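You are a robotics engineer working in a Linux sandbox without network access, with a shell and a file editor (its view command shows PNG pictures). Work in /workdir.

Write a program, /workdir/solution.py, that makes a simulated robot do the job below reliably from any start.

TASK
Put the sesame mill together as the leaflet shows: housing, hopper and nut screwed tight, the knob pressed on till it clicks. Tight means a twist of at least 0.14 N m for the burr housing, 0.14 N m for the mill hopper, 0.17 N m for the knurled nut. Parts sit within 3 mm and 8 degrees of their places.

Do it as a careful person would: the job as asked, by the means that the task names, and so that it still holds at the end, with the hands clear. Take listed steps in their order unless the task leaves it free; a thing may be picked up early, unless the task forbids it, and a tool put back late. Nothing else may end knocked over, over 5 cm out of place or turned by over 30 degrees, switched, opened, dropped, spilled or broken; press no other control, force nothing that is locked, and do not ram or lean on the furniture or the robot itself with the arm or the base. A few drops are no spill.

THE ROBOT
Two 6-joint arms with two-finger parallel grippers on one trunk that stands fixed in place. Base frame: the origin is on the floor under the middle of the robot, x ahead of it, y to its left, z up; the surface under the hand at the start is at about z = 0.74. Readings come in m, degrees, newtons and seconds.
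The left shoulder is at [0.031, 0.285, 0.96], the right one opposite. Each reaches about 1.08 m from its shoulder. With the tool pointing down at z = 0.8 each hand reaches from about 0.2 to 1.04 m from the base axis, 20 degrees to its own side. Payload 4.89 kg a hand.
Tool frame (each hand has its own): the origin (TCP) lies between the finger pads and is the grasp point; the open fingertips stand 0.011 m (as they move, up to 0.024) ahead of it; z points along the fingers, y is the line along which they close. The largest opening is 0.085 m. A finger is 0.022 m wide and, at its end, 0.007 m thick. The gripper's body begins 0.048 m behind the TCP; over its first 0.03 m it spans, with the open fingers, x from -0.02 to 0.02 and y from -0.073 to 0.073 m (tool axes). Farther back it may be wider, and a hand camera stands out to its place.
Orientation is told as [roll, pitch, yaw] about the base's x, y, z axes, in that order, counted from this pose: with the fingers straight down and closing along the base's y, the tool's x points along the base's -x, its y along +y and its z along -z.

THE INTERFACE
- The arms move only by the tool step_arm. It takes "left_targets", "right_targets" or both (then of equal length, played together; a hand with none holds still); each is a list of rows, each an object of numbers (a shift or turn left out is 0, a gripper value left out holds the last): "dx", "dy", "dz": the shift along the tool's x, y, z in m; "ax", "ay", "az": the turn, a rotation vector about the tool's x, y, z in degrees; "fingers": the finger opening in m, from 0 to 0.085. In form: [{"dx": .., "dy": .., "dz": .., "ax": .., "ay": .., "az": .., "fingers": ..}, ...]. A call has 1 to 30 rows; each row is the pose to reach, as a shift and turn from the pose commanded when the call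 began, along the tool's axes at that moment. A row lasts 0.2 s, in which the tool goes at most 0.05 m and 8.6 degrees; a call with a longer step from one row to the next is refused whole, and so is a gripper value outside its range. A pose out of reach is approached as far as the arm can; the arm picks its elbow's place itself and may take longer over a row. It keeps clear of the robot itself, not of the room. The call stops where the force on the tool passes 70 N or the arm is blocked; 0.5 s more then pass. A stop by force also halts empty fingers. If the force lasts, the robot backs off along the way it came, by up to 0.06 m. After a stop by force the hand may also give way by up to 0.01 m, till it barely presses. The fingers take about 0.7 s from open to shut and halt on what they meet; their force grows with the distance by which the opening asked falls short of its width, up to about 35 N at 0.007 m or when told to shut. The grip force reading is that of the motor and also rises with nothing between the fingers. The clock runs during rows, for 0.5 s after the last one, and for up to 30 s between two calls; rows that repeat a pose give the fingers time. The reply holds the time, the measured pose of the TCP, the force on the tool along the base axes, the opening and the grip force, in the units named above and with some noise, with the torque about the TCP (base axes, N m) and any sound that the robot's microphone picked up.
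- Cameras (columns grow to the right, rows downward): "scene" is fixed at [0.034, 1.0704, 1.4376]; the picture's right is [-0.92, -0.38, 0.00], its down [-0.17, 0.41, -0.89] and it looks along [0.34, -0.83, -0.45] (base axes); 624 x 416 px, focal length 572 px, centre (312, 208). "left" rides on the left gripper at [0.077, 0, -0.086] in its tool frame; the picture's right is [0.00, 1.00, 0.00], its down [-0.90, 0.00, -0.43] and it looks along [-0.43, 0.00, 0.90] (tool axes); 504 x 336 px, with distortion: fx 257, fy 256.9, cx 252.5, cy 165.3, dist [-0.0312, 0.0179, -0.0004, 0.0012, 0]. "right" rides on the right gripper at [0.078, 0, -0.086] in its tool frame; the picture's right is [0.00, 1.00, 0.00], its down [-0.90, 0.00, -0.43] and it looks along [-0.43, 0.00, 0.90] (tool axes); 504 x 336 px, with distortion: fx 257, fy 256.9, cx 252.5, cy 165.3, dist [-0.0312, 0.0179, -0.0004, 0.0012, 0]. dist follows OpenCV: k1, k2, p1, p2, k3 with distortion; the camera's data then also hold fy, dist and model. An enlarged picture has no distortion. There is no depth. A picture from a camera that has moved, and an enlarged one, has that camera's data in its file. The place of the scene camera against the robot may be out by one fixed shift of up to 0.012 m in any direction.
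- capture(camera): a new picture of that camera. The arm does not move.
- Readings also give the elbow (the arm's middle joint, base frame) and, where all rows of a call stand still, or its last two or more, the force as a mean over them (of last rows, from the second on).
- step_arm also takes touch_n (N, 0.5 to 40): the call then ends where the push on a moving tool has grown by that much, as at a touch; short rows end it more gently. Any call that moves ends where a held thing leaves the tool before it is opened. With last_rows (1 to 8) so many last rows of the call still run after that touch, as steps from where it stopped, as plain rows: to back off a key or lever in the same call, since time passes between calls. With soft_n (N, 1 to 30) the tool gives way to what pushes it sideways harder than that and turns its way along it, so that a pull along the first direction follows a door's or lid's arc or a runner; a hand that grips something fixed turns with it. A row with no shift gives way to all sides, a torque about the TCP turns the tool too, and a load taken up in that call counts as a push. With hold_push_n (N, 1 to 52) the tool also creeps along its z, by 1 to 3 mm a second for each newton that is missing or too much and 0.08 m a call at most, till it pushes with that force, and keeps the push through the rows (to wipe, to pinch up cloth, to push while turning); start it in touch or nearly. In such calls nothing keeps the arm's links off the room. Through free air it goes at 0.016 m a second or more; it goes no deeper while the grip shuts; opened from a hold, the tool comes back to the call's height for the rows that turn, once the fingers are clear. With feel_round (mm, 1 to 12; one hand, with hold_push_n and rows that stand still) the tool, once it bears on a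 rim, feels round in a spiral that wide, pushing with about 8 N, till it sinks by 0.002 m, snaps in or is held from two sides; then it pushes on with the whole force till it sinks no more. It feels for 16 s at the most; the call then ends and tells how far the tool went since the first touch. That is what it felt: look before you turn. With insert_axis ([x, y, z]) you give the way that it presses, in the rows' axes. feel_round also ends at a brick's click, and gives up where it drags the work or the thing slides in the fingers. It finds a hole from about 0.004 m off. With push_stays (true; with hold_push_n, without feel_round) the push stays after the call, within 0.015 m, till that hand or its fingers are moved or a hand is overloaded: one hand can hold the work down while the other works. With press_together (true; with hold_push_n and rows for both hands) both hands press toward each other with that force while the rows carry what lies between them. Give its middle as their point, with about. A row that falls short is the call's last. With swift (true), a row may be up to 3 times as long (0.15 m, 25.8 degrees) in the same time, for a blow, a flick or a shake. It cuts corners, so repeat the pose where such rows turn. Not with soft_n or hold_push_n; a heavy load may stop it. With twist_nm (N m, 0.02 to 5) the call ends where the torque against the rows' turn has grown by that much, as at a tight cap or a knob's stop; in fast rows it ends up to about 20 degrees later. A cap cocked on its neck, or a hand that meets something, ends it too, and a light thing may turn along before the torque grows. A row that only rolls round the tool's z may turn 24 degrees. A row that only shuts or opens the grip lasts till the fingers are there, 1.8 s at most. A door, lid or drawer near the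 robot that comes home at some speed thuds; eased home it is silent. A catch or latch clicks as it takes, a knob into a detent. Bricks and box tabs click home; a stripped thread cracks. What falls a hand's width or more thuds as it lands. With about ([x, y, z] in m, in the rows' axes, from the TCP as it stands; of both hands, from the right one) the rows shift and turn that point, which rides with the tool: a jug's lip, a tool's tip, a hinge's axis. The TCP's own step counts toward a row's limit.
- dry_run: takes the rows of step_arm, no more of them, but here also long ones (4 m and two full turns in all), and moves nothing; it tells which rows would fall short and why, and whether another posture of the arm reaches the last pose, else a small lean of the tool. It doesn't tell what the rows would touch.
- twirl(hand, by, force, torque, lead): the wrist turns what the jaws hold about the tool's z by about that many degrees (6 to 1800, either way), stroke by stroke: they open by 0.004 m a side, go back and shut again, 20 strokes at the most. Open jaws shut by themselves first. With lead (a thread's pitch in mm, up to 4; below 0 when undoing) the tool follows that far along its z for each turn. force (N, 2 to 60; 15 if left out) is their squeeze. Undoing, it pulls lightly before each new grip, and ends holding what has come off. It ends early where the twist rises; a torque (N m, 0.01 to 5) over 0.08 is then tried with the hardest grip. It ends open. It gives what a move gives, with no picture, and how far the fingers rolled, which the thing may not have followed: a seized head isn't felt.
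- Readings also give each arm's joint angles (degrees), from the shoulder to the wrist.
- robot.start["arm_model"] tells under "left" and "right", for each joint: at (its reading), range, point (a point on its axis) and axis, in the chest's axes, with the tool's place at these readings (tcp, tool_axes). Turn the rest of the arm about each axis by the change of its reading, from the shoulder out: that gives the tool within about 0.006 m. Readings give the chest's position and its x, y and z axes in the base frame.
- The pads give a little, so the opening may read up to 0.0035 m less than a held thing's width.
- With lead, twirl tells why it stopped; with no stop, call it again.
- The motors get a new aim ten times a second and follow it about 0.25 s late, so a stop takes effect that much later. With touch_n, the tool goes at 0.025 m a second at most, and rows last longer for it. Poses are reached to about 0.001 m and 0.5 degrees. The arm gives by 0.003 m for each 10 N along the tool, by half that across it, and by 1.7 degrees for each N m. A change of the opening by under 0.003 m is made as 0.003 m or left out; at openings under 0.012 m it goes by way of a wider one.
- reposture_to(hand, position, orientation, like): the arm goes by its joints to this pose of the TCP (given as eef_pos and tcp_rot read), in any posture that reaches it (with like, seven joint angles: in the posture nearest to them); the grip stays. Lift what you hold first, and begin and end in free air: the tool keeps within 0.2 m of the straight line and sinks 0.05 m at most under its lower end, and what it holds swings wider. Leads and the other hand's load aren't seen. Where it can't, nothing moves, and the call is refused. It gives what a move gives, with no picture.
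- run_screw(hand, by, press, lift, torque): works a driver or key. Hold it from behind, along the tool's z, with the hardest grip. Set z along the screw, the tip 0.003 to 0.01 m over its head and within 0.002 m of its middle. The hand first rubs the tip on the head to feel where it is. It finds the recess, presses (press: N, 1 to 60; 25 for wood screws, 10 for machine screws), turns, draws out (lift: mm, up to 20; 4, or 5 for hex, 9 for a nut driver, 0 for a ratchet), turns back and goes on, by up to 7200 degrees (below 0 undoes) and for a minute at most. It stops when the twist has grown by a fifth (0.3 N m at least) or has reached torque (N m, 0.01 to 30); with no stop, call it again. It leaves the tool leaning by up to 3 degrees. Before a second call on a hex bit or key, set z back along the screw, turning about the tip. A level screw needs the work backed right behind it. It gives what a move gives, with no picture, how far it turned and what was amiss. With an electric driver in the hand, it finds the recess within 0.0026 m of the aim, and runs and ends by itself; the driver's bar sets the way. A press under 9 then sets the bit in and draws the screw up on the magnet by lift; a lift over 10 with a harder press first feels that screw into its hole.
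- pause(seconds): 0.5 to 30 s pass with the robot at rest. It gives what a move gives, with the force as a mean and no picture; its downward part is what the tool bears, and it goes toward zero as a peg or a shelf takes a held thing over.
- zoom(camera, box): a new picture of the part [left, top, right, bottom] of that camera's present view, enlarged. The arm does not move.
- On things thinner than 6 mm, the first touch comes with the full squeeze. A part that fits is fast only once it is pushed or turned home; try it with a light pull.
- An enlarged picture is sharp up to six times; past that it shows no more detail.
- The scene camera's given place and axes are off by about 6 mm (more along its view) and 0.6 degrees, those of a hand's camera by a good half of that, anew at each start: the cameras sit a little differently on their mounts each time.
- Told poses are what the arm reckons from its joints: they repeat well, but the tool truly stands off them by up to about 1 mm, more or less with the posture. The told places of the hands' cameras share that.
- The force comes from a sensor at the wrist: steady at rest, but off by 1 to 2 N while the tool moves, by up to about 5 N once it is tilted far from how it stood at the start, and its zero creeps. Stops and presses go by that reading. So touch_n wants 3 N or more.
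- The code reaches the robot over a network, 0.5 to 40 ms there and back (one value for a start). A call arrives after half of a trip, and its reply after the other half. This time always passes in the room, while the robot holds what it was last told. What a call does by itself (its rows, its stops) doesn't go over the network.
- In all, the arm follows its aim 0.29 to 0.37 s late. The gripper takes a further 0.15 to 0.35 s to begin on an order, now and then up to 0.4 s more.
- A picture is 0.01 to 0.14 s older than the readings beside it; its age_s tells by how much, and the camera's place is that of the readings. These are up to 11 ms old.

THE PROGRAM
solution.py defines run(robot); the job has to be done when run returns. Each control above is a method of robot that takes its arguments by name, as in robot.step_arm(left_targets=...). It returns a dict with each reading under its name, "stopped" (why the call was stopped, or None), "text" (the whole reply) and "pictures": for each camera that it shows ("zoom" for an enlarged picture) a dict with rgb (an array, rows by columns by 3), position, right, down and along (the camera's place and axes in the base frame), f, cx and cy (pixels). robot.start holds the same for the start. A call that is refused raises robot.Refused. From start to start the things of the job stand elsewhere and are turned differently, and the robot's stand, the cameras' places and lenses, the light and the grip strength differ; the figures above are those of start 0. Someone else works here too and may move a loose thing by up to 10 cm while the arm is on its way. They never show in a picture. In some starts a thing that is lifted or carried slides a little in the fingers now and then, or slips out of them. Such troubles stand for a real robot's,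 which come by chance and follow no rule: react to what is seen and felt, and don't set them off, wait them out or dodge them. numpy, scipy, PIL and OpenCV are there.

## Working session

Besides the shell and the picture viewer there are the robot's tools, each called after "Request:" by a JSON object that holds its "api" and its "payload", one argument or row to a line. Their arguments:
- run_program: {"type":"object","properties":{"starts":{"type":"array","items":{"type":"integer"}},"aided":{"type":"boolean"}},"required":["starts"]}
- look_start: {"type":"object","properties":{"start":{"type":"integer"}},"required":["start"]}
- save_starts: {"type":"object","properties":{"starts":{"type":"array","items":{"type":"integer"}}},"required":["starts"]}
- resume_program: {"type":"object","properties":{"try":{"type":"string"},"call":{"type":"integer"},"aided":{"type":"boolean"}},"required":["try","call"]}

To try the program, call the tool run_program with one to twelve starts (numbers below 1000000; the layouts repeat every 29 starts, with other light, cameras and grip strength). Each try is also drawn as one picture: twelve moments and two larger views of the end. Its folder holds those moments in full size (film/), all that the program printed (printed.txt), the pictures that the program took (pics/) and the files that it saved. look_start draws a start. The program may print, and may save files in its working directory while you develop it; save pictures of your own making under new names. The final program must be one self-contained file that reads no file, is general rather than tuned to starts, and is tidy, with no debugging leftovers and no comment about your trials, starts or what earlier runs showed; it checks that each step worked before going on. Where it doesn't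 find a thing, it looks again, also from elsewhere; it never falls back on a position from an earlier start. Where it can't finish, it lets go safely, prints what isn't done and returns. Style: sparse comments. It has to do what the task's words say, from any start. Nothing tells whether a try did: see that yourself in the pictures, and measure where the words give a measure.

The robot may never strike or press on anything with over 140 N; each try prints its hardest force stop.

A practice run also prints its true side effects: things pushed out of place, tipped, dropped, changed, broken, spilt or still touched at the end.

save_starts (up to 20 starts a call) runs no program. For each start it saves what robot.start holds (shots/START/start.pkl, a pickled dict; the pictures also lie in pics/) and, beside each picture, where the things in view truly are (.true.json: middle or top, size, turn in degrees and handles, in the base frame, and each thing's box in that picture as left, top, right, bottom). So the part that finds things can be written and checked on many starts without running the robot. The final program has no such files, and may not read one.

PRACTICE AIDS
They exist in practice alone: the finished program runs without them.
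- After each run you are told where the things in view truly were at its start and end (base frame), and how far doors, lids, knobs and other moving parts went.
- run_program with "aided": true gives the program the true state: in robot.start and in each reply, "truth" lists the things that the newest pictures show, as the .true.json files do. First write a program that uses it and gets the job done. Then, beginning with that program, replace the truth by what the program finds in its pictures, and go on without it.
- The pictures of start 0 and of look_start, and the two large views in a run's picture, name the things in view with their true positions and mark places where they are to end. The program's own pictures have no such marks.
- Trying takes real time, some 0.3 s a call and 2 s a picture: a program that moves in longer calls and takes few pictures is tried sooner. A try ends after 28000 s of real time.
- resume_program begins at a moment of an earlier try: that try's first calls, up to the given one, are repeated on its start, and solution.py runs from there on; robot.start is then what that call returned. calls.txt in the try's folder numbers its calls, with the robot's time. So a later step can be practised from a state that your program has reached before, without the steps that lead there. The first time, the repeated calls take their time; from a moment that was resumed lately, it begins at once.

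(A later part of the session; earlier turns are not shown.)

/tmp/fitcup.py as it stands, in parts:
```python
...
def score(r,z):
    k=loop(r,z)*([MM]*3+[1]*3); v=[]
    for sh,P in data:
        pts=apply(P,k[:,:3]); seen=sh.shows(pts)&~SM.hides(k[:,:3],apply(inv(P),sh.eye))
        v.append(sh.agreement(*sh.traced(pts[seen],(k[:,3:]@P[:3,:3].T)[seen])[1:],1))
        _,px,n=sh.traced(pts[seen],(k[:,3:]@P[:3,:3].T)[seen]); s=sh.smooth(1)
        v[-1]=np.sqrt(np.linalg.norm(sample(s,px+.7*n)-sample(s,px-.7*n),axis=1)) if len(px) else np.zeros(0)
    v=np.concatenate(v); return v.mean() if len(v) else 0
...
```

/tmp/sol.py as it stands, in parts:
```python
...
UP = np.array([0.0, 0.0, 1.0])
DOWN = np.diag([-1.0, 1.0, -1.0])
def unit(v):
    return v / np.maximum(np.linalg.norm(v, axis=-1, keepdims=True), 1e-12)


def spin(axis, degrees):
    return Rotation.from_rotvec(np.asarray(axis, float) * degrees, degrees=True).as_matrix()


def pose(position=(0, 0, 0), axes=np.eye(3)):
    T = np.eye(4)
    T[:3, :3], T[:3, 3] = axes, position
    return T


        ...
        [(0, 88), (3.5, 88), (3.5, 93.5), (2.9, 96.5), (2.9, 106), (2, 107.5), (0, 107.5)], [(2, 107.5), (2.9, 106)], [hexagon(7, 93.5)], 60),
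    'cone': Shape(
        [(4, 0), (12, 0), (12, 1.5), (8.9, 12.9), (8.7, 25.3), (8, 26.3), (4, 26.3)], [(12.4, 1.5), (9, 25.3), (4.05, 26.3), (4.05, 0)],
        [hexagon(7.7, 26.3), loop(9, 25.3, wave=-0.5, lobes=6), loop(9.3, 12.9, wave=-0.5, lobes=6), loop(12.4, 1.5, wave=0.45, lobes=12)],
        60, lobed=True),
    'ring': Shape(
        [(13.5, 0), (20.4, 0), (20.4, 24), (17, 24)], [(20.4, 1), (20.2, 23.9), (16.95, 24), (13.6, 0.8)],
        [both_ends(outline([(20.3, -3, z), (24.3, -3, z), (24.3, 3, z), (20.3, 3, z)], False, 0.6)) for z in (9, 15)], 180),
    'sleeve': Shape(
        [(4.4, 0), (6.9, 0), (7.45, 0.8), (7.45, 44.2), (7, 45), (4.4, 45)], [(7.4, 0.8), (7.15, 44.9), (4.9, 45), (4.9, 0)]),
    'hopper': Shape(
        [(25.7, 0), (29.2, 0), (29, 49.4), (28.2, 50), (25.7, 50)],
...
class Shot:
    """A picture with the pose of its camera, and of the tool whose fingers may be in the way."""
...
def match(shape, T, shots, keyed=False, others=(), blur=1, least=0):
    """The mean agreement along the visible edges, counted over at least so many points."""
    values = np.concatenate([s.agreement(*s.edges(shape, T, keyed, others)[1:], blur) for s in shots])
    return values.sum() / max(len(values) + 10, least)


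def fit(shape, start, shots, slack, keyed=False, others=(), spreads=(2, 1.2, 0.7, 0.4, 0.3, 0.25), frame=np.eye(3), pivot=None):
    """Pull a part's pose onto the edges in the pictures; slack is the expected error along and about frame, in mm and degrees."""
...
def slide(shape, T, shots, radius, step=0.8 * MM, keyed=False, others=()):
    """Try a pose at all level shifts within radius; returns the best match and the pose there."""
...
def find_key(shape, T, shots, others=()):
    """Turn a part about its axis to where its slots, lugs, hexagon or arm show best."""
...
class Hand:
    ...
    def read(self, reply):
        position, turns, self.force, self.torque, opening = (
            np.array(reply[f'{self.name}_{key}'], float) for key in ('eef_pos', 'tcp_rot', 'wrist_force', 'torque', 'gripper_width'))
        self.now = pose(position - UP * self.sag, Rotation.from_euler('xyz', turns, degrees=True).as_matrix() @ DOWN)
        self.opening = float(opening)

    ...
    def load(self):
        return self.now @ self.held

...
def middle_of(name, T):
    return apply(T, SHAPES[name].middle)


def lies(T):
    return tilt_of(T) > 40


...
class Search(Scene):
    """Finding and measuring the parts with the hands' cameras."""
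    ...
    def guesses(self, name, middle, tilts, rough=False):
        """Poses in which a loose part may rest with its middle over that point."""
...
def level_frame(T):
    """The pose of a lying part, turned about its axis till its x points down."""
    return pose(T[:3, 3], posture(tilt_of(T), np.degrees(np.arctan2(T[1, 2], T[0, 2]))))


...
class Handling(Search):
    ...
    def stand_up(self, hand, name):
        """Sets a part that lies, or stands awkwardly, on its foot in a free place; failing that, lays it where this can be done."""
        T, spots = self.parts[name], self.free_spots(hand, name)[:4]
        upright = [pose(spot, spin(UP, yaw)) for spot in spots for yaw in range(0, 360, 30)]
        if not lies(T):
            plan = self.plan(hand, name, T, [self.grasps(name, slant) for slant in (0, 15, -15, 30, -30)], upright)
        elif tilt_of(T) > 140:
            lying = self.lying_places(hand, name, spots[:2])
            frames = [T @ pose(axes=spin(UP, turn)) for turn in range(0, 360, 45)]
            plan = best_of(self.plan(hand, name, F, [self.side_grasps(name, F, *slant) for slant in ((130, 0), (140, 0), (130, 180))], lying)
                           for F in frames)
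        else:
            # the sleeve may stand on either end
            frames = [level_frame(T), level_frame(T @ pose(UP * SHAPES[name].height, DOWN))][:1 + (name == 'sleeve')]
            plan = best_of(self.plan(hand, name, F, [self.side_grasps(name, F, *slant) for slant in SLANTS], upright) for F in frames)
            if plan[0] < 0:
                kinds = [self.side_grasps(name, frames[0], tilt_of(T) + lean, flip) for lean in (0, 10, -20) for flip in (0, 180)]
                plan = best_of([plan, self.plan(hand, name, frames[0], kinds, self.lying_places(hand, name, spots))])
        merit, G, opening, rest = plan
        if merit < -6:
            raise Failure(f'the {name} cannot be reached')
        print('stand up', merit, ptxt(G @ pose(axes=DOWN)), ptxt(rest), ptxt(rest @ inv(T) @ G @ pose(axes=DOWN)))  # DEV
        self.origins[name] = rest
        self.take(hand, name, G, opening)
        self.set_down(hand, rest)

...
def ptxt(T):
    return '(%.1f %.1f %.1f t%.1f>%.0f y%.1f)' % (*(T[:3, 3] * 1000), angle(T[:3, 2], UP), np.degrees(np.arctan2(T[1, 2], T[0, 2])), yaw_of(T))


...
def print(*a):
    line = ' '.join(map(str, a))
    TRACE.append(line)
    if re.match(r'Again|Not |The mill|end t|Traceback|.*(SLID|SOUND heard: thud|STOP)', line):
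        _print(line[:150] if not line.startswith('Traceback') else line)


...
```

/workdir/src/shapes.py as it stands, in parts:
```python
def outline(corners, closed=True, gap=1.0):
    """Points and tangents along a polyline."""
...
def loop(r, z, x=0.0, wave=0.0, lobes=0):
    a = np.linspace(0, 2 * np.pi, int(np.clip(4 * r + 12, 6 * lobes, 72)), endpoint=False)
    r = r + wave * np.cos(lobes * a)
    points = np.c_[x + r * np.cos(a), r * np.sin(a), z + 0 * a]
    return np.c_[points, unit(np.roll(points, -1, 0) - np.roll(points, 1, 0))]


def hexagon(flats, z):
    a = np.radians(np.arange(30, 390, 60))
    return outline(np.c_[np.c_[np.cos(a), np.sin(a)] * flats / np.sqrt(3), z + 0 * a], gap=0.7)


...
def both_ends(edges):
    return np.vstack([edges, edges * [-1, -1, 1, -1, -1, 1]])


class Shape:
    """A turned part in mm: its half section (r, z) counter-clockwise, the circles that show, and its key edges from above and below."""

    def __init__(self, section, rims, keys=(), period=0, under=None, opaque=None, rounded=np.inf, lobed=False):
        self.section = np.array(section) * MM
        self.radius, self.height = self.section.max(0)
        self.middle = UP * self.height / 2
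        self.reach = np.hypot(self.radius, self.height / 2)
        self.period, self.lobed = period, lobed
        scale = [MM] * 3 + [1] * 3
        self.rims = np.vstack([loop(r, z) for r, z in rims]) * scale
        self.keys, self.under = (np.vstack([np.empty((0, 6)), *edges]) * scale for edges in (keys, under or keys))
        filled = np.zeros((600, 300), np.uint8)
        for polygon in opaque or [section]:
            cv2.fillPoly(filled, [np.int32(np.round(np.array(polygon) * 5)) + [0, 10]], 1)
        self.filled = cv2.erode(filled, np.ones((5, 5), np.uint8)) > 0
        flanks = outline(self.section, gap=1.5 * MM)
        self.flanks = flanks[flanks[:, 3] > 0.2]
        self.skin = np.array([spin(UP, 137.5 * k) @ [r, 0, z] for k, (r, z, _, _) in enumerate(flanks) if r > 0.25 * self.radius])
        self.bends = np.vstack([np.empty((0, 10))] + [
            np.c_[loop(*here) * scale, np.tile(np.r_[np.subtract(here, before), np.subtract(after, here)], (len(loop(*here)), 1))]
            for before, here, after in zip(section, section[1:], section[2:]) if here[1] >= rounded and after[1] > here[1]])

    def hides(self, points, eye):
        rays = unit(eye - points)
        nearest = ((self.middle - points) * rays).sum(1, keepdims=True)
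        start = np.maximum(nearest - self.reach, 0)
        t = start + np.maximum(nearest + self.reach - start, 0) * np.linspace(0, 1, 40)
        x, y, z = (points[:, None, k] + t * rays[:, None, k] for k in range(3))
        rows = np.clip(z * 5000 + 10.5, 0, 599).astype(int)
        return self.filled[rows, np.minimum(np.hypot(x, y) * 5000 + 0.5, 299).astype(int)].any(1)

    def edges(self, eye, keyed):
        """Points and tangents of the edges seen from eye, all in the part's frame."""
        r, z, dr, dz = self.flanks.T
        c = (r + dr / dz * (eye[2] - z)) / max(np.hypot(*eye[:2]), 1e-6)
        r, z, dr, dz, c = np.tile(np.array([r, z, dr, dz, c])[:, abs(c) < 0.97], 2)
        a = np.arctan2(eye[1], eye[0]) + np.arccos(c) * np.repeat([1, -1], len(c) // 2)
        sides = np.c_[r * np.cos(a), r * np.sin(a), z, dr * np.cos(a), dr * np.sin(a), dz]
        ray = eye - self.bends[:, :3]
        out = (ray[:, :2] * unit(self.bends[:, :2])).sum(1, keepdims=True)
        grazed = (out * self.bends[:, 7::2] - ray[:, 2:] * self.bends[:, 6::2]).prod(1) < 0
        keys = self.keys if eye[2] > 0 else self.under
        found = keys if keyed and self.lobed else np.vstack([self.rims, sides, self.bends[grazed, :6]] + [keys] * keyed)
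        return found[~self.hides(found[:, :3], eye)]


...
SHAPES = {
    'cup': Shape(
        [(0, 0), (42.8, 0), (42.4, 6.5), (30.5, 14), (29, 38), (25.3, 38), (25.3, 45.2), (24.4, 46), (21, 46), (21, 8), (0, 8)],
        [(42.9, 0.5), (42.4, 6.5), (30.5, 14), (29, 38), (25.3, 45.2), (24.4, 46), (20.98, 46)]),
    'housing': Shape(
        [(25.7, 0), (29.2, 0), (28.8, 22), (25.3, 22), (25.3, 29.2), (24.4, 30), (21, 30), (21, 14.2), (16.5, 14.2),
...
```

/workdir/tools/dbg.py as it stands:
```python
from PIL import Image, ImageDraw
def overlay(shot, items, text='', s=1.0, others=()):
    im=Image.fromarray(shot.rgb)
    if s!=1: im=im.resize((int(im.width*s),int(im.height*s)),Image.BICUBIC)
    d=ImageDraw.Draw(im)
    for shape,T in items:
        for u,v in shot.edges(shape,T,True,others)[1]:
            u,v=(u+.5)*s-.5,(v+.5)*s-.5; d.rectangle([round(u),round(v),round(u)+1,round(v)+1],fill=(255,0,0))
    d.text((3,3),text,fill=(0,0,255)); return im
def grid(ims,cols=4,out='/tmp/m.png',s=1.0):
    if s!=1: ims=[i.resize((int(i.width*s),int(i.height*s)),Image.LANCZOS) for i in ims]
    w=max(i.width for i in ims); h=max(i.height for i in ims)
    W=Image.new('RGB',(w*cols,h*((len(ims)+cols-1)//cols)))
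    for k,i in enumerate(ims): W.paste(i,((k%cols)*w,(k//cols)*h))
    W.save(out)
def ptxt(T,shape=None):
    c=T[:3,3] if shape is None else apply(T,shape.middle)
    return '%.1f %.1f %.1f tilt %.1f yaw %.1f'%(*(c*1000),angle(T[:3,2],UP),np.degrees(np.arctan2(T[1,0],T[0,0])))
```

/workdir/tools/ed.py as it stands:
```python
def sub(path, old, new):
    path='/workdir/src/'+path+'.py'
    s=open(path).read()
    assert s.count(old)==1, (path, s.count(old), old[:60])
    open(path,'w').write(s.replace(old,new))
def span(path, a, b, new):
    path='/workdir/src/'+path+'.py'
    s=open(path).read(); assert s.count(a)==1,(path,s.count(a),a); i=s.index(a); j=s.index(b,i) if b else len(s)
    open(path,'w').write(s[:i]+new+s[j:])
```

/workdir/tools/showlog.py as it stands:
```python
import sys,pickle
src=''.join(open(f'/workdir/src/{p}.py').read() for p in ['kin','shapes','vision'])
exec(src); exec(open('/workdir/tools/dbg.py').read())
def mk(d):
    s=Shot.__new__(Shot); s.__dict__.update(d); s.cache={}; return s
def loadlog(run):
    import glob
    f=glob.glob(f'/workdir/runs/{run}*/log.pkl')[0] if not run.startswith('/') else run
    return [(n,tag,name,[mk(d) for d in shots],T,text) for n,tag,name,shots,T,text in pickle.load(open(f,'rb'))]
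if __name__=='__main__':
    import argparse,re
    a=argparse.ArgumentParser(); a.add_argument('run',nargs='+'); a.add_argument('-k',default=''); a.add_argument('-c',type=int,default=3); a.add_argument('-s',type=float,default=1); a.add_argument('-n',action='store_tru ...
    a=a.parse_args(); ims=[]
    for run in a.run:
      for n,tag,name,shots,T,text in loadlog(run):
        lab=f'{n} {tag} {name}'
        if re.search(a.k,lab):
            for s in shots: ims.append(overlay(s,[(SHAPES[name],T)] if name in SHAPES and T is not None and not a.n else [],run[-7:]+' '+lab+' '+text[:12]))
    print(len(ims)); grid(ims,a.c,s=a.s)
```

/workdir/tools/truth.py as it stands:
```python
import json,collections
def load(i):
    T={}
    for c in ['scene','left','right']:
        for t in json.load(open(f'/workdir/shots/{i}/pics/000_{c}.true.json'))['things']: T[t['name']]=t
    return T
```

View /tmp/m.png

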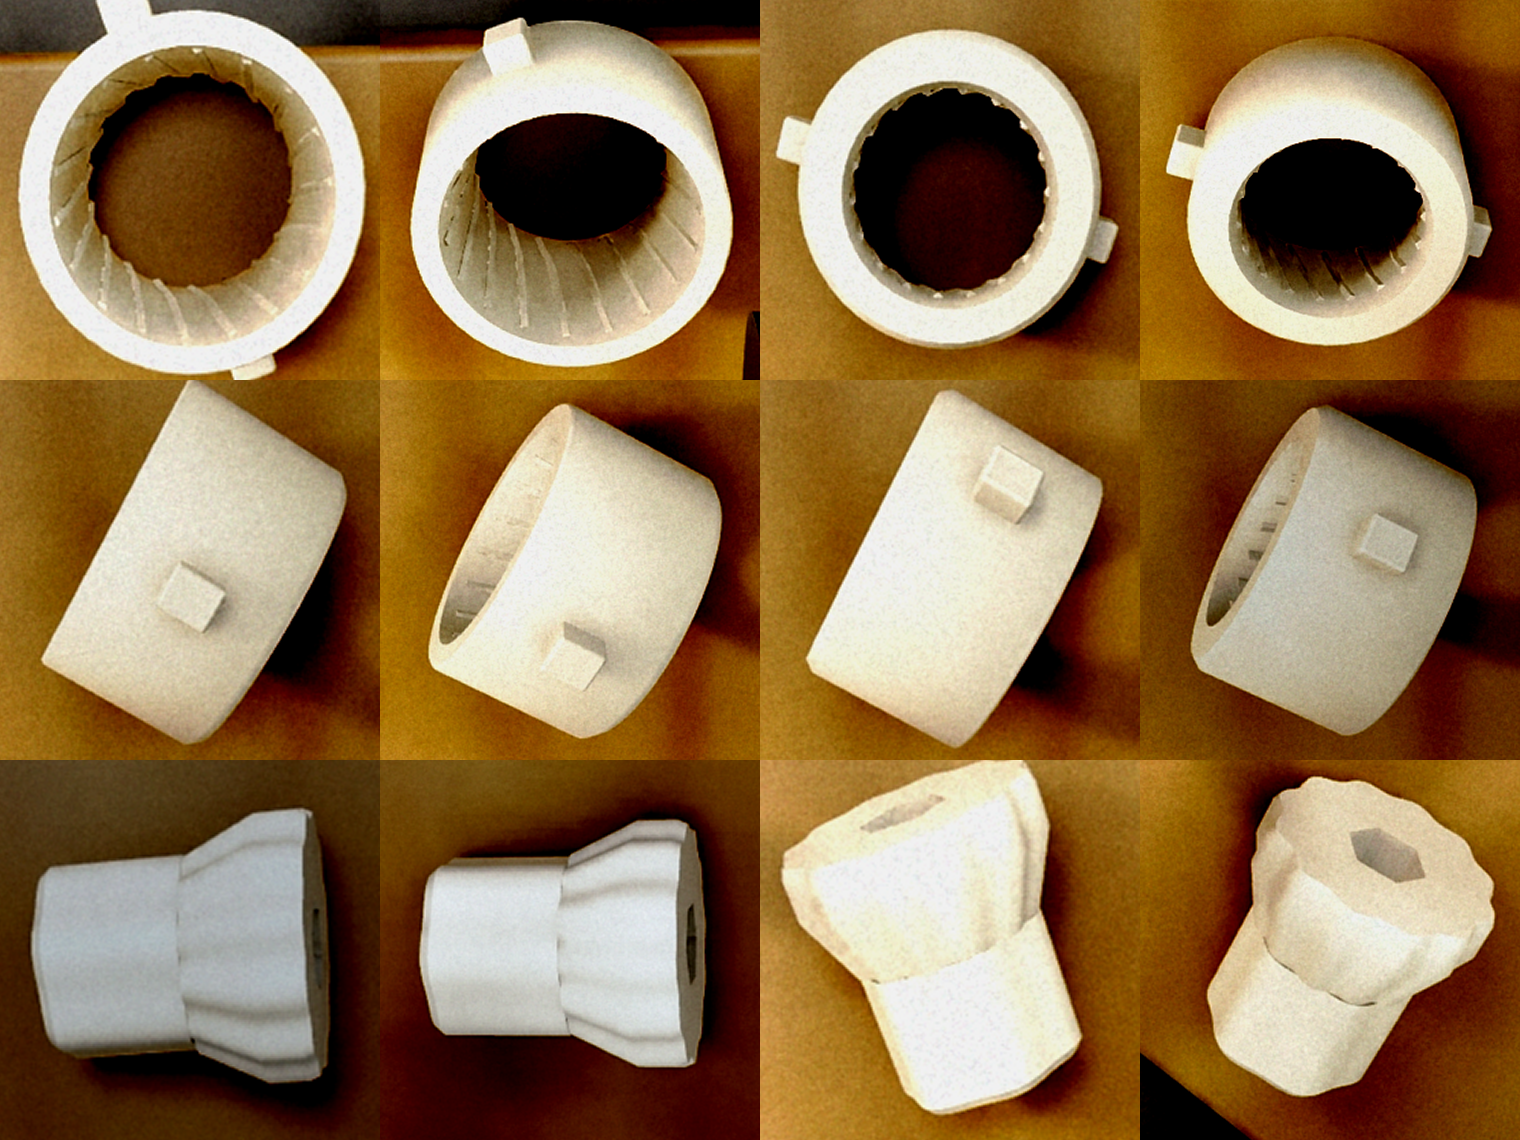

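```bash
cd /workdir && cp -r src /tmp/src_v3 && python - <<'EOF'
exec(open('/workdir/tools/ed.py').read())
span('shapes',"        filled = np.zeros((600, 300), np.uint8)","        flanks = outline","""        self.filled = [filled(opaque or [section]), filled([section])]
""")
sub('shapes',"class Shape:","""def filled(polygons):
    \"\"\"A map of the inside of polygons in fifths of a mm, short of their rim.\"\"\"
    inside = np.zeros((600, 300), np.uint8)
    for polygon in polygons:
        cv2.fillPoly(inside, [np.int32(np.round(np.array(polygon) * 5)) + [0, 10]], 1)
    return cv2.erode(inside, np.ones((5, 5), np.uint8)) > 0


class Shape:""")
sub('shapes',"    def hides(self, points, eye):","""    def side_on(self, eye):
        return int(abs(unit(eye - self.middle)[2]) < 0.55)

    def hides(self, points, eye):""")
sub('shapes',"return self.filled[rows,","return self.filled[self.side_on(eye)][rows,")
sub('shapes',"        found = keys if keyed and self.lobed else np.vstack([self.rims, sides, self.bends[grazed, :6]] + [keys] * keyed)",
"""        plain = [self.rims, sides, self.bends[grazed, :6]]
        found = np.vstack(plain if not keyed or self.lobed and self.side_on(eye) else [keys] if self.lobed else plain + [keys])""")
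EOF
sed -n 25,80p src/shapes.py
cat > /tmp/prof.py <<'EOF'
import glob,re,time
exec(open('/workdir/tools/showlog.py').read().split("if __name__")[0])
def gather(name,runs,tags=('locate',),most=99):
    out=[]
    for r in runs:
        for d in sorted(glob.glob('/workdir/runs/'+r+'*')):
            out+=[(d[14:],n,shots,T,text) for n,tag,nm,shots,T,text in loadlog(d+'/log.pkl') if nm==name and tag in tags][:most]
    return out
def flipped(shape,T): return T@pose(UP*shape.height,spin([1,0,0],180))
def refit(shape,T,S):
    T=fit(shape,T,S,[3,3,5,6,6,6],spreads=(1.2,.7,.4,.3,.25))
    if shape.period: T=fit(shape,find_key(shape,T,S),S,[1,1,1,.01,.01,3],True,(),(0.7,.4,.3),T[:3,:3])
    return T
def tune(make,best,options,score,rounds=1):
    for _ in range(rounds):
        for key,vals in options.items():
            r=[score(make(**{**best,key:v})) for v in vals]; best[key]=vals[int(np.argmax(r))]; print(key,vals,np.round(r,3),flush=True)
    print(best); return best
EOF
cat > /tmp/ring.py <<'EOF'
exec(open('/tmp/prof.py').read())
D=gather('ring',['040_start6'])
up=[(S,T) for d,n,S,T,t in gather('ring',['039_'],most=1)[:3]]
down=[(S,T) for d,n,S,T,t in D if n in (395,452,556)]
s0=SHAPES['ring']
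side=[(S,T if n==377 else flipped(s0,T)) for d,n,S,T,t in D if n in (377,434,502,605,750)]
def make(ri=14.4,ro=19.4,rt=13.3,zt=3,lug=12):
    return Shape([(ri,0),(ro,0),(20.4,1),(20.4,24),(17,24),(rt,zt)],[(20.4,1),(20.2,23.9),(16.95,24),(rt,zt),(ri,0)],
      [both_ends(outline([(20.3,-3,z),(24.3,-3,z),(24.3,3,z),(20.3,3,z)],False,0.6)) for z in (lug-3,lug+3)],180)
def sc(s,sets=None):
    return np.mean([np.mean([match(s,refit(s,T,S),S,True) for S,T in X]) for X in (sets or (up,down,side))])
print('old',[sc(s0,[X]) for X in (up,down,side)]); print('new',[sc(make(),[X]) for X in (up,down,side)])
b=tune(make,{},dict(ri=(13.8,14.2,14.5,14.8),rt=(12.9,13.2,13.5),zt=(1,2,3,4.5),lug=(10.5,11.2,12,12.8)),sc)
s=make(**b); print('new',[sc(s,[X]) for X in (up,down,side)])
for S,T in side+down+up: print(['%.2f'%match(s,refit(s,t,S),S,True) for t in (T,flipped(s,T))])
EOF
cat > /tmp/cone.py <<'EOF'
exec(open('/tmp/prof.py').read())
s0=SHAPES['cone']
up=[(S,T) for d,n,S,T,t in gather('cone',['039_'],most=1)[:5]]
side=[(S,T) for d,n,S,T,t in gather('cone',['040_start1','040_start6']) if n in (379,477,139,189)]
def make(rb=12.6,zb=5,rn=9.3,zn=13,rh=8.9,h=26.3,two=1):
    sec=[(4,0),(rb-.4,0),(rb,.5),(rb,zb),(rn,zn),(rh,zn+.1),(rh,h-1),(8,h),(4,h)]
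    return Shape(sec,[(rb-.2,0.2),(rh,h-1),(4.05,h),(4.05,0)],
      [hexagon(7.7,26.3),hexagon(7.7,0),loop(9,25.3,wave=-0.5,lobes=6),loop(9.3,12.9,wave=-0.5,lobes=6)]+[loop(12.4,z,wave=0.45,lobes=12) for z in (0.4,zb)],60,lobed=True,
      opaque=[[(4,0),(11.9,0),(11.9,zb),(8.9,12.9),(8.7,25.3),(8,26.3),(4,26.3)]])
def sc(s,sets=None):
    return np.mean([np.mean([match(s,refit(s,T,S),S,True) for S,T in X]) for X in (sets or (side,))])
print('old',[sc(s0,[X]) for X in (up,side)]); print('new',[sc(make(),[X]) for X in (up,side)])
b=tune(make,{},dict(rb=(12.3,12.6,12.9),zb=(4,5,6),rh=(8.5,8.8,9.1,9.4),rn=(9.1,9.4,9.8),zn=(12.5,13,13.5),h=(26,26.3,26.8)),sc)
s=make(**b); print('new',[sc(s,[X]) for X in (up,side)]); ims=[]
for S,T in side+up[:2]:
    F=refit(s,T,S); print(ptxt(F,s),['%.2f'%match(s,F,[x],True) for x in S], ptxt(T,s)); ims+=[overlay(x,[(s,F)]) for x in S]
grid(ims,4,s=.75)
EOF
python /tmp/ring.py > /tmp/r.txt 2>&1 & python /tmp/cone.py; wait; cat /tmp/r.txt
```

```text
def crank_arm(z):
    return outline([(11, -5.9, z), (73, -5.9, z), (73, 5.9, z), (11, 5.9, z)], False, 1.5)


def both_ends(edges):
    return np.vstack([edges, edges * [-1, -1, 1, -1, -1, 1]])


def filled(polygons):
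    """A map of the inside of polygons in fifths of a mm, short of their rim."""
    inside = np.zeros((600, 300), np.uint8)
    for polygon in polygons:
        cv2.fillPoly(inside, [np.int32(np.round(np.array(polygon) * 5)) + [0, 10]], 1)
    return cv2.erode(inside, np.ones((5, 5), np.uint8)) > 0


class Shape:
    """A turned part in mm: its half section (r, z) counter-clockwise, the circles that show, and its key edges from above and below."""

    def __init__(self, section, rims, keys=(), period=0, under=None, opaque=None, rounded=np.inf, lobed=False):
        self.section = np.array(section) * MM
        self.radius, self.height = self.section.max(0)
        self.middle = UP * self.height / 2
        self.reach = np.hypot(self.radius, self.height / 2)
        self.period, self.lobed = period, lobed
        scale = [MM] * 3 + [1] * 3
        self.rims = np.vstack([loop(r, z) for r, z in rims]) * scale
        self.keys, self.under = (np.vstack([np.empty((0, 6)), *edges]) * scale for edges in (keys, under or keys))
        self.filled = [filled(opaque or [section]), filled([section])]
        flanks = outline(self.section, gap=1.5 * MM)
        self.flanks = flanks[flanks[:, 3] > 0.2]
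        self.skin = np.array([spin(UP, 137.5 * k) @ [r, 0, z] for k, (r, z, _, _) in enumerate(flanks) if r > 0.25 * self.radius])
        self.bends = np.vstack([np.empty((0, 10))] + [
            np.c_[loop(*here) * scale, np.tile(np.r_[np.subtract(here, before), np.subtract(after, here)], (len(loop(*here)), 1))]
            for before, here, after in zip(section, section[1:], section[2:]) if here[1] >= rounded and after[1] > here[1]])

    def side_on(self, eye):
        return int(abs(unit(eye - self.middle)[2]) < 0.55)

    def hides(self, points, eye):
        rays = unit(eye - points)
        nearest = ((self.middle - points) * rays).sum(1, keepdims=True)
        start = np.maximum(nearest - self.reach, 0)
        t = start + np.maximum(nearest + self.reach - start, 0) * np.linspace(0, 1, 40)
        x, y, z = (points[:, None, k] + t * rays[:, None, k] for k in range(3))
        rows = np.clip(z * 5000 + 10.5, 0, 599).astype(int)
        return self.filled[self.side_on(eye)][rows, np.minimum(np.hypot(x, y) * 5000 + 0.5, 299).astype(int)].any(1)

    def edges(self, eye, keyed):
        """Points and tangents of the edges seen from eye, all in the part's frame."""
        r, z, dr, dz = self.flanks.T
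        c = (r + dr / dz * (eye[2] - z)) / max(np.hypot(*eye[:2]), 1e-6)
        r, z, dr, dz, c = np.tile(np.array([r, z, dr, dz, c])[:, abs(c) < 0.97], 2)
        a = np.arctan2(eye[1], eye[0]) + np.arccos(c) * np.repeat([1, -1], len(c) // 2)
        sides = np.c_[r * np.cos(a), r * np.sin(a), z, dr * np.cos(a), dr * np.sin(a), dz]
old [np.float64(0.7388349217015057), np.float64(0.39701147335980524)]
new [np.float64(0.722036720855972), np.float64(0.5091134612974617)]
rb (12.3, 12.6, 12.9) [0.501 0.509 0.498]
zb (4, 5, 6) [0.492 0.509 0.521]
rh (8.5, 8.8, 9.1, 9.4) [0.483 0.512 0.537 0.478]
rn (9.1, 9.4, 9.8) [0.531 0.536 0.532]
zn (12.5, 13, 13.5) [0.522 0.536 0.526]
h (26, 26.3, 26.8) [0.532 0.536 0.515]
{'rb': 12.6, 'zb': 6, 'rh': 9.1, 'rn': 9.4, 'zn': 13, 'h': 26.3}
new [np.float64(0.6825658643449941), np.float64(0.5364156825282436)]
566.8 277.1 761.1 tilt 94.7 yaw 176.1 ['0.55', '0.50'] 566.0 276.8 763.8 tilt 96.4 yaw 172.2
566.6 277.2 761.1 tilt 94.0 yaw -178.8 ['0.56', '0.50'] 566.0 276.8 765.6 tilt 96.6 yaw 173.2
545.9 201.6 760.1 tilt 99.2 yaw 141.1 ['0.53', '0.44'] 545.9 201.5 760.9 tilt 103.7 yaw 161.5
545.8 201.8 760.2 tilt 98.0 yaw 137.0 ['0.57', '0.52'] 546.1 201.8 759.7 tilt 98.3 yaw 130.0
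599.3 350.3 763.1 tilt 0.8 yaw 15.9 ['0.76', '0.61'] 599.4 350.3 762.8 tilt 0.0 yaw 15.9
536.2 184.5 762.2 tilt 0.9 yaw 4.1 ['0.69', '0.61'] 536.2 184.5 761.9 tilt 0.0 yaw 4.0
old [np.float64(0.7065624457534997), np.float64(0.5876153723774772), np.float64(0.5127972732845039)]
new [np.float64(0.7070454484788592), np.float64(0.6547365490108621), np.float64(0.5524575871687663)]
ri (13.8, 14.2, 14.5, 14.8) [0.609 0.632 0.636 0.621]
rt (12.9, 13.2, 13.5) [0.638 0.639 0.623]
zt (1, 2, 3, 4.5) [0.618 0.632 0.639 0.632]
lug (10.5, 11.2, 12, 12.8) [0.61  0.623 0.639 0.62 ]
{'ri': 14.5, 'rt': 13.2, 'zt': 3, 'lug': 12}
new [np.float64(0.7079962732126575), np.float64(0.6597651608026576), np.float64(0.5490000980469831)]
['0.65', '0.45']
['0.53', '0.53']
['0.53', '0.52']
['0.50', '0.51']
['0.53', '0.51']
['0.67', '0.38']
['0.64', '0.38']
['0.67', '0.37']
['0.75', '0.47']
['0.70', '0.45']
['0.68', '0.39']
```

View /tmp/m.png

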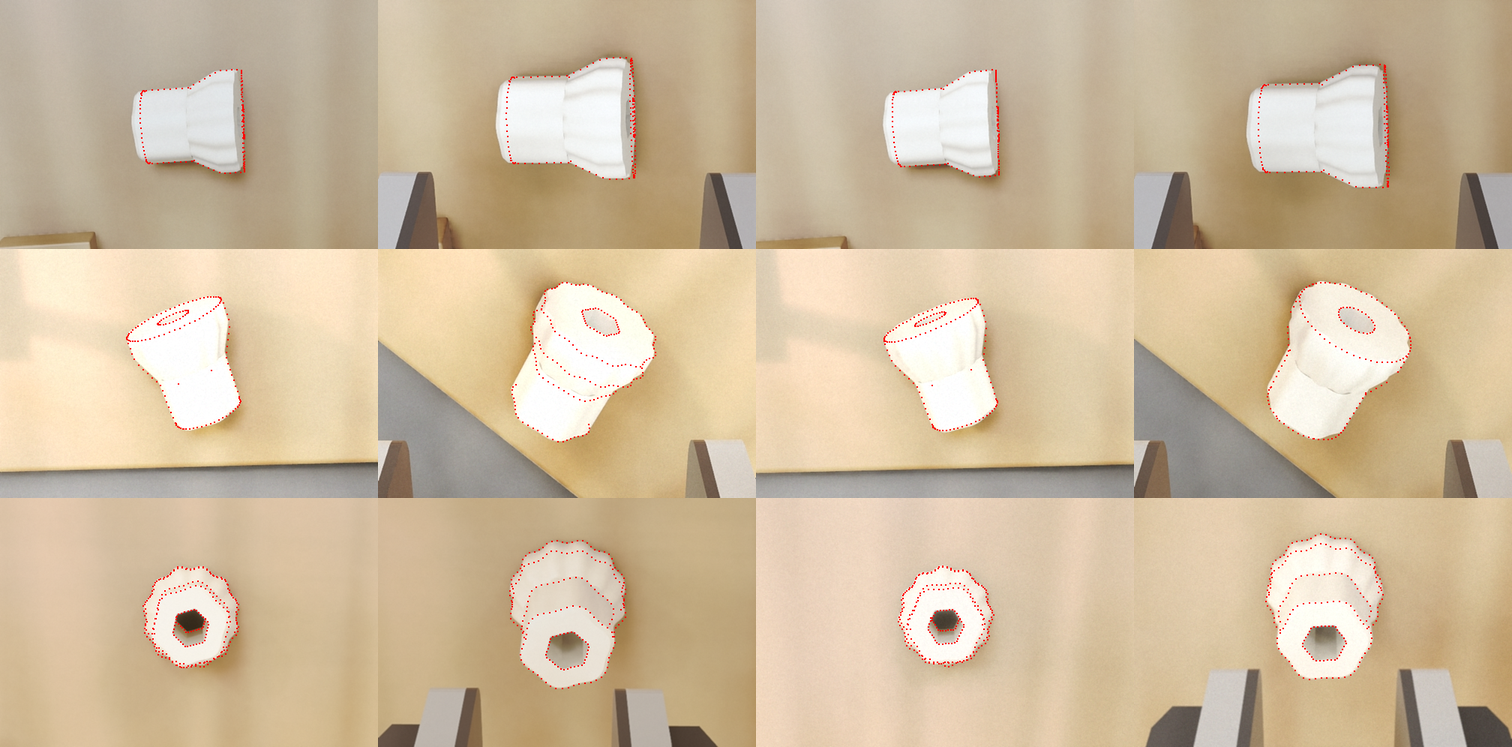

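```bash
cd /workdir && python - <<'EOF'
exec(open('/workdir/tools/ed.py').read())
span('shapes',"    'cone': Shape(","    'sleeve': Shape(","""    'cone': Shape(
        [(4, 0), (12.2, 0), (12.6, 0.5), (12.6, 5.5), (9.4, 13), (9.1, 13.1), (9.1, 25.3), (8, 26.3), (4, 26.3)],
        [(12.4, 0.2), (8.8, 26), (4.05, 26.3), (4.05, 0)],
        [hexagon(7.7, 26.3), loop(9, 25.3, wave=-0.5, lobes=6), loop(9.3, 12.9, wave=-0.5, lobes=6), loop(12.4, 1.5, wave=0.45, lobes=12)], 60,
        [hexagon(7.7, 0), loop(9, 25.3, wave=-0.5, lobes=6), loop(12.4, 0.4, wave=0.45, lobes=12)],
        [[(4, 0), (12, 0), (12, 1.5), (8.9, 12.9), (8.7, 25.3), (8, 26.3), (4, 26.3)]], lobed=True),
    'ring': Shape(
        [(14.4, 0), (19.4, 0), (20.4, 1), (20.4, 24), (17, 24), (13.2, 3)], [(20.4, 1), (20.2, 23.9), (16.95, 24), (13.2, 3), (14.4, 0)],
        [both_ends(outline([(20.3, -3, z), (24.3, -3, z), (24.3, 3, z), (20.3, 3, z)], False, 0.6)) for z in (9, 15)], 180),
""")
sub('search',"def lies(T):","""def reversed_pose(name, T):
    return T @ pose(UP * SHAPES[name].height, DOWN)


def lies(T):""")
sub('job',"level_frame(T @ pose(UP * SHAPES[name].height, DOWN))","level_frame(reversed_pose(name, T))")
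EOF
python tools/build.py --out /tmp/sol.py
cat > /tmp/nut.py <<'EOF'
import sys, pickle, glob, re, time, os
sys.argv=['x']
os.environ.setdefault('SOL','/tmp/sol.py')
exec(open('/workdir/tools/mock.py').read().split("class Mock")[0])
exec(open('/workdir/tools/dbg.py').read())
def mk(d):
    s=Shot.__new__(Shot); s.__dict__.update(d); s.cache={}; return s
d='runs/040_start1'
st=pickle.load(open(d+'/state_down_nut.pkl','rb'))['job']
job=Search.__new__(Search); job.__dict__.update(st); job.parts={}
ims=[]
for n,tag,name,shots,T,text in pickle.load(open(d+'/log.pkl','rb')):
    if n==855 and tag=='locate':
        S=list(map(mk,shots)); sh=SHAPES['nut']; mid=middle_of('nut',T)
        for tilts in ((0,),(90,),(75,),(60,),(110,),(180,)):
            tried=sorted((slide(sh,G_,[S[0]],0.012,0.0008) for G_ in job.guesses('nut',mid,tilts)),key=lambda t:-t[0])[:4]
            for v,G_ in tried:
                F=fit(sh,fit(sh,G_,[S[0]],[3,3,3,6,6,6]),S,[3,3,5,6,6,6])
                print(tilts,'%.2f'%v,ptxt(G_,sh),'->',ptxt(F,sh),['%.2f'%match(sh,F,[s]) for s in S])
            if tried: ims+=[overlay(s,[(sh,F)]) for s in S]
grid(ims,4,s=.7)
EOF
python /tmp/nut.py; grep -n "glance nut" runs/040_start1/trace.txt | sort -k8 -r | head -8
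```

```text
(0,) 0.58 457.8 -330.0 757.7 tilt 0.0 yaw 0.0 -> 457.7 -329.0 760.1 tilt 2.2 yaw 0.0 ['0.46', '0.23']
(90,) 0.38 456.2 -327.6 761.3 tilt 90.0 yaw -45.0 -> 456.4 -328.4 763.5 tilt 84.8 yaw -44.7 ['0.13', '0.22']
(90,) 0.33 457.0 -326.8 761.3 tilt 90.0 yaw -60.0 -> 457.1 -328.3 763.4 tilt 79.5 yaw -56.3 ['0.17', '0.24']
(90,) 0.28 456.2 -332.4 761.3 tilt 90.0 yaw 30.0 -> 455.8 -331.4 758.9 tilt 90.7 yaw -152.1 ['0.25', '0.17']
(90,) 0.28 455.4 -332.4 761.3 tilt 90.0 yaw 45.0 -> 456.3 -332.5 763.8 tilt 83.9 yaw 41.4 ['0.23', '0.14']
(75,) 0.41 459.4 -329.2 762.2 tilt 75.0 yaw -165.0 -> 461.0 -328.5 755.4 tilt 73.5 yaw -164.8 ['0.37', '0.16']
(75,) 0.40 461.0 -328.4 762.2 tilt 75.0 yaw -150.0 -> 461.0 -328.1 753.2 tilt 70.3 yaw -150.6 ['0.38', '0.20']
(75,) 0.39 459.4 -329.2 762.2 tilt 75.0 yaw 165.0 -> 458.8 -329.4 760.8 tilt 73.6 yaw 164.1 ['0.33', '0.14']
(75,) 0.38 459.4 -329.2 762.2 tilt 75.0 yaw 180.0 -> 460.3 -329.3 757.2 tilt 72.3 yaw -179.9 ['0.30', '0.21']
(60,) 0.56 457.8 -329.2 762.2 tilt 60.0 yaw 120.0 -> 458.1 -328.7 760.5 tilt 59.5 yaw 120.2 ['0.42', '0.15']
(60,) 0.55 457.8 -329.2 762.2 tilt 60.0 yaw 135.0 -> 457.8 -328.9 762.7 tilt 62.5 yaw 135.1 ['0.48', '0.13']
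(60,) 0.53 457.8 -329.2 762.2 tilt 60.0 yaw 150.0 -> 457.8 -329.1 762.8 tilt 65.0 yaw 150.8 ['0.41', '0.19']
(60,) 0.51 458.6 -329.2 762.2 tilt 60.0 yaw 105.0 -> 458.7 -329.3 760.0 tilt 59.3 yaw 105.0 ['0.41', '0.18']
(110,) 0.42 457.8 -328.4 762.1 tilt 110.0 yaw 135.0 -> 457.7 -328.4 760.3 tilt 118.1 yaw 134.8 ['0.48', '0.09']
(110,) 0.41 457.8 -327.6 762.1 tilt 110.0 yaw -60.0 -> 457.7 -328.7 762.2 tilt 116.0 yaw -58.9 ['0.59', '0.54']
(110,) 0.41 457.0 -328.4 762.1 tilt 110.0 yaw -45.0 -> 457.7 -328.7 762.2 tilt 115.9 yaw -45.8 ['0.59', '0.54']
(110,) 0.39 458.6 -328.4 762.1 tilt 110.0 yaw -165.0 -> 459.0 -328.1 755.6 tilt 116.2 yaw -165.4 ['0.37', '0.18']
(180,) 0.47 457.8 -329.2 757.7 tilt 180.0 yaw 180.0 -> 457.8 -329.0 758.9 tilt 176.9 yaw -179.9 ['0.34', '0.18']
208:[1036] glance nut (564.1 288.5 764.5 t86.5>91 y98.5) nut 0.16 @0.5640,0.2965,0.7613
193:[903] glance nut (564.3 288.5 763.5 t86.6>91 y97.2) nut 0.16 @0.5660,0.2970,0.7613
201:[972] glance nut (564.7 288.7 758.2 t86.4>90 y89.5) nut 0.16 @0.5640,0.2965,0.7613
191:[879] glance nut (613.4 236.2 762.9 t168.2>-131 y179.7) nut 0.12 @0.6085,0.2355,0.7577
206:[1012] glance nut (613.8 236.3 761.5 t169.6>-101 y179.6) nut 0.11 @0.6085,0.2355,0.7577
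190:[875] glance nut (592.3 -321.6 760.4 t91.8>-87 y102.8) nut 0.10 @0.5940,-0.3265,0.7577
197:[940] glance nut (453.5 -324.0 753.5 t17.3>-31 y1.0) nut 0.26 @0.4590,-0.3275,0.7577
204:[1004] glance nut (455.8 -324.5 752.6 t12.8>-60 y0.7) nut 0.26 @0.4590,-0.3275,0.7577
```

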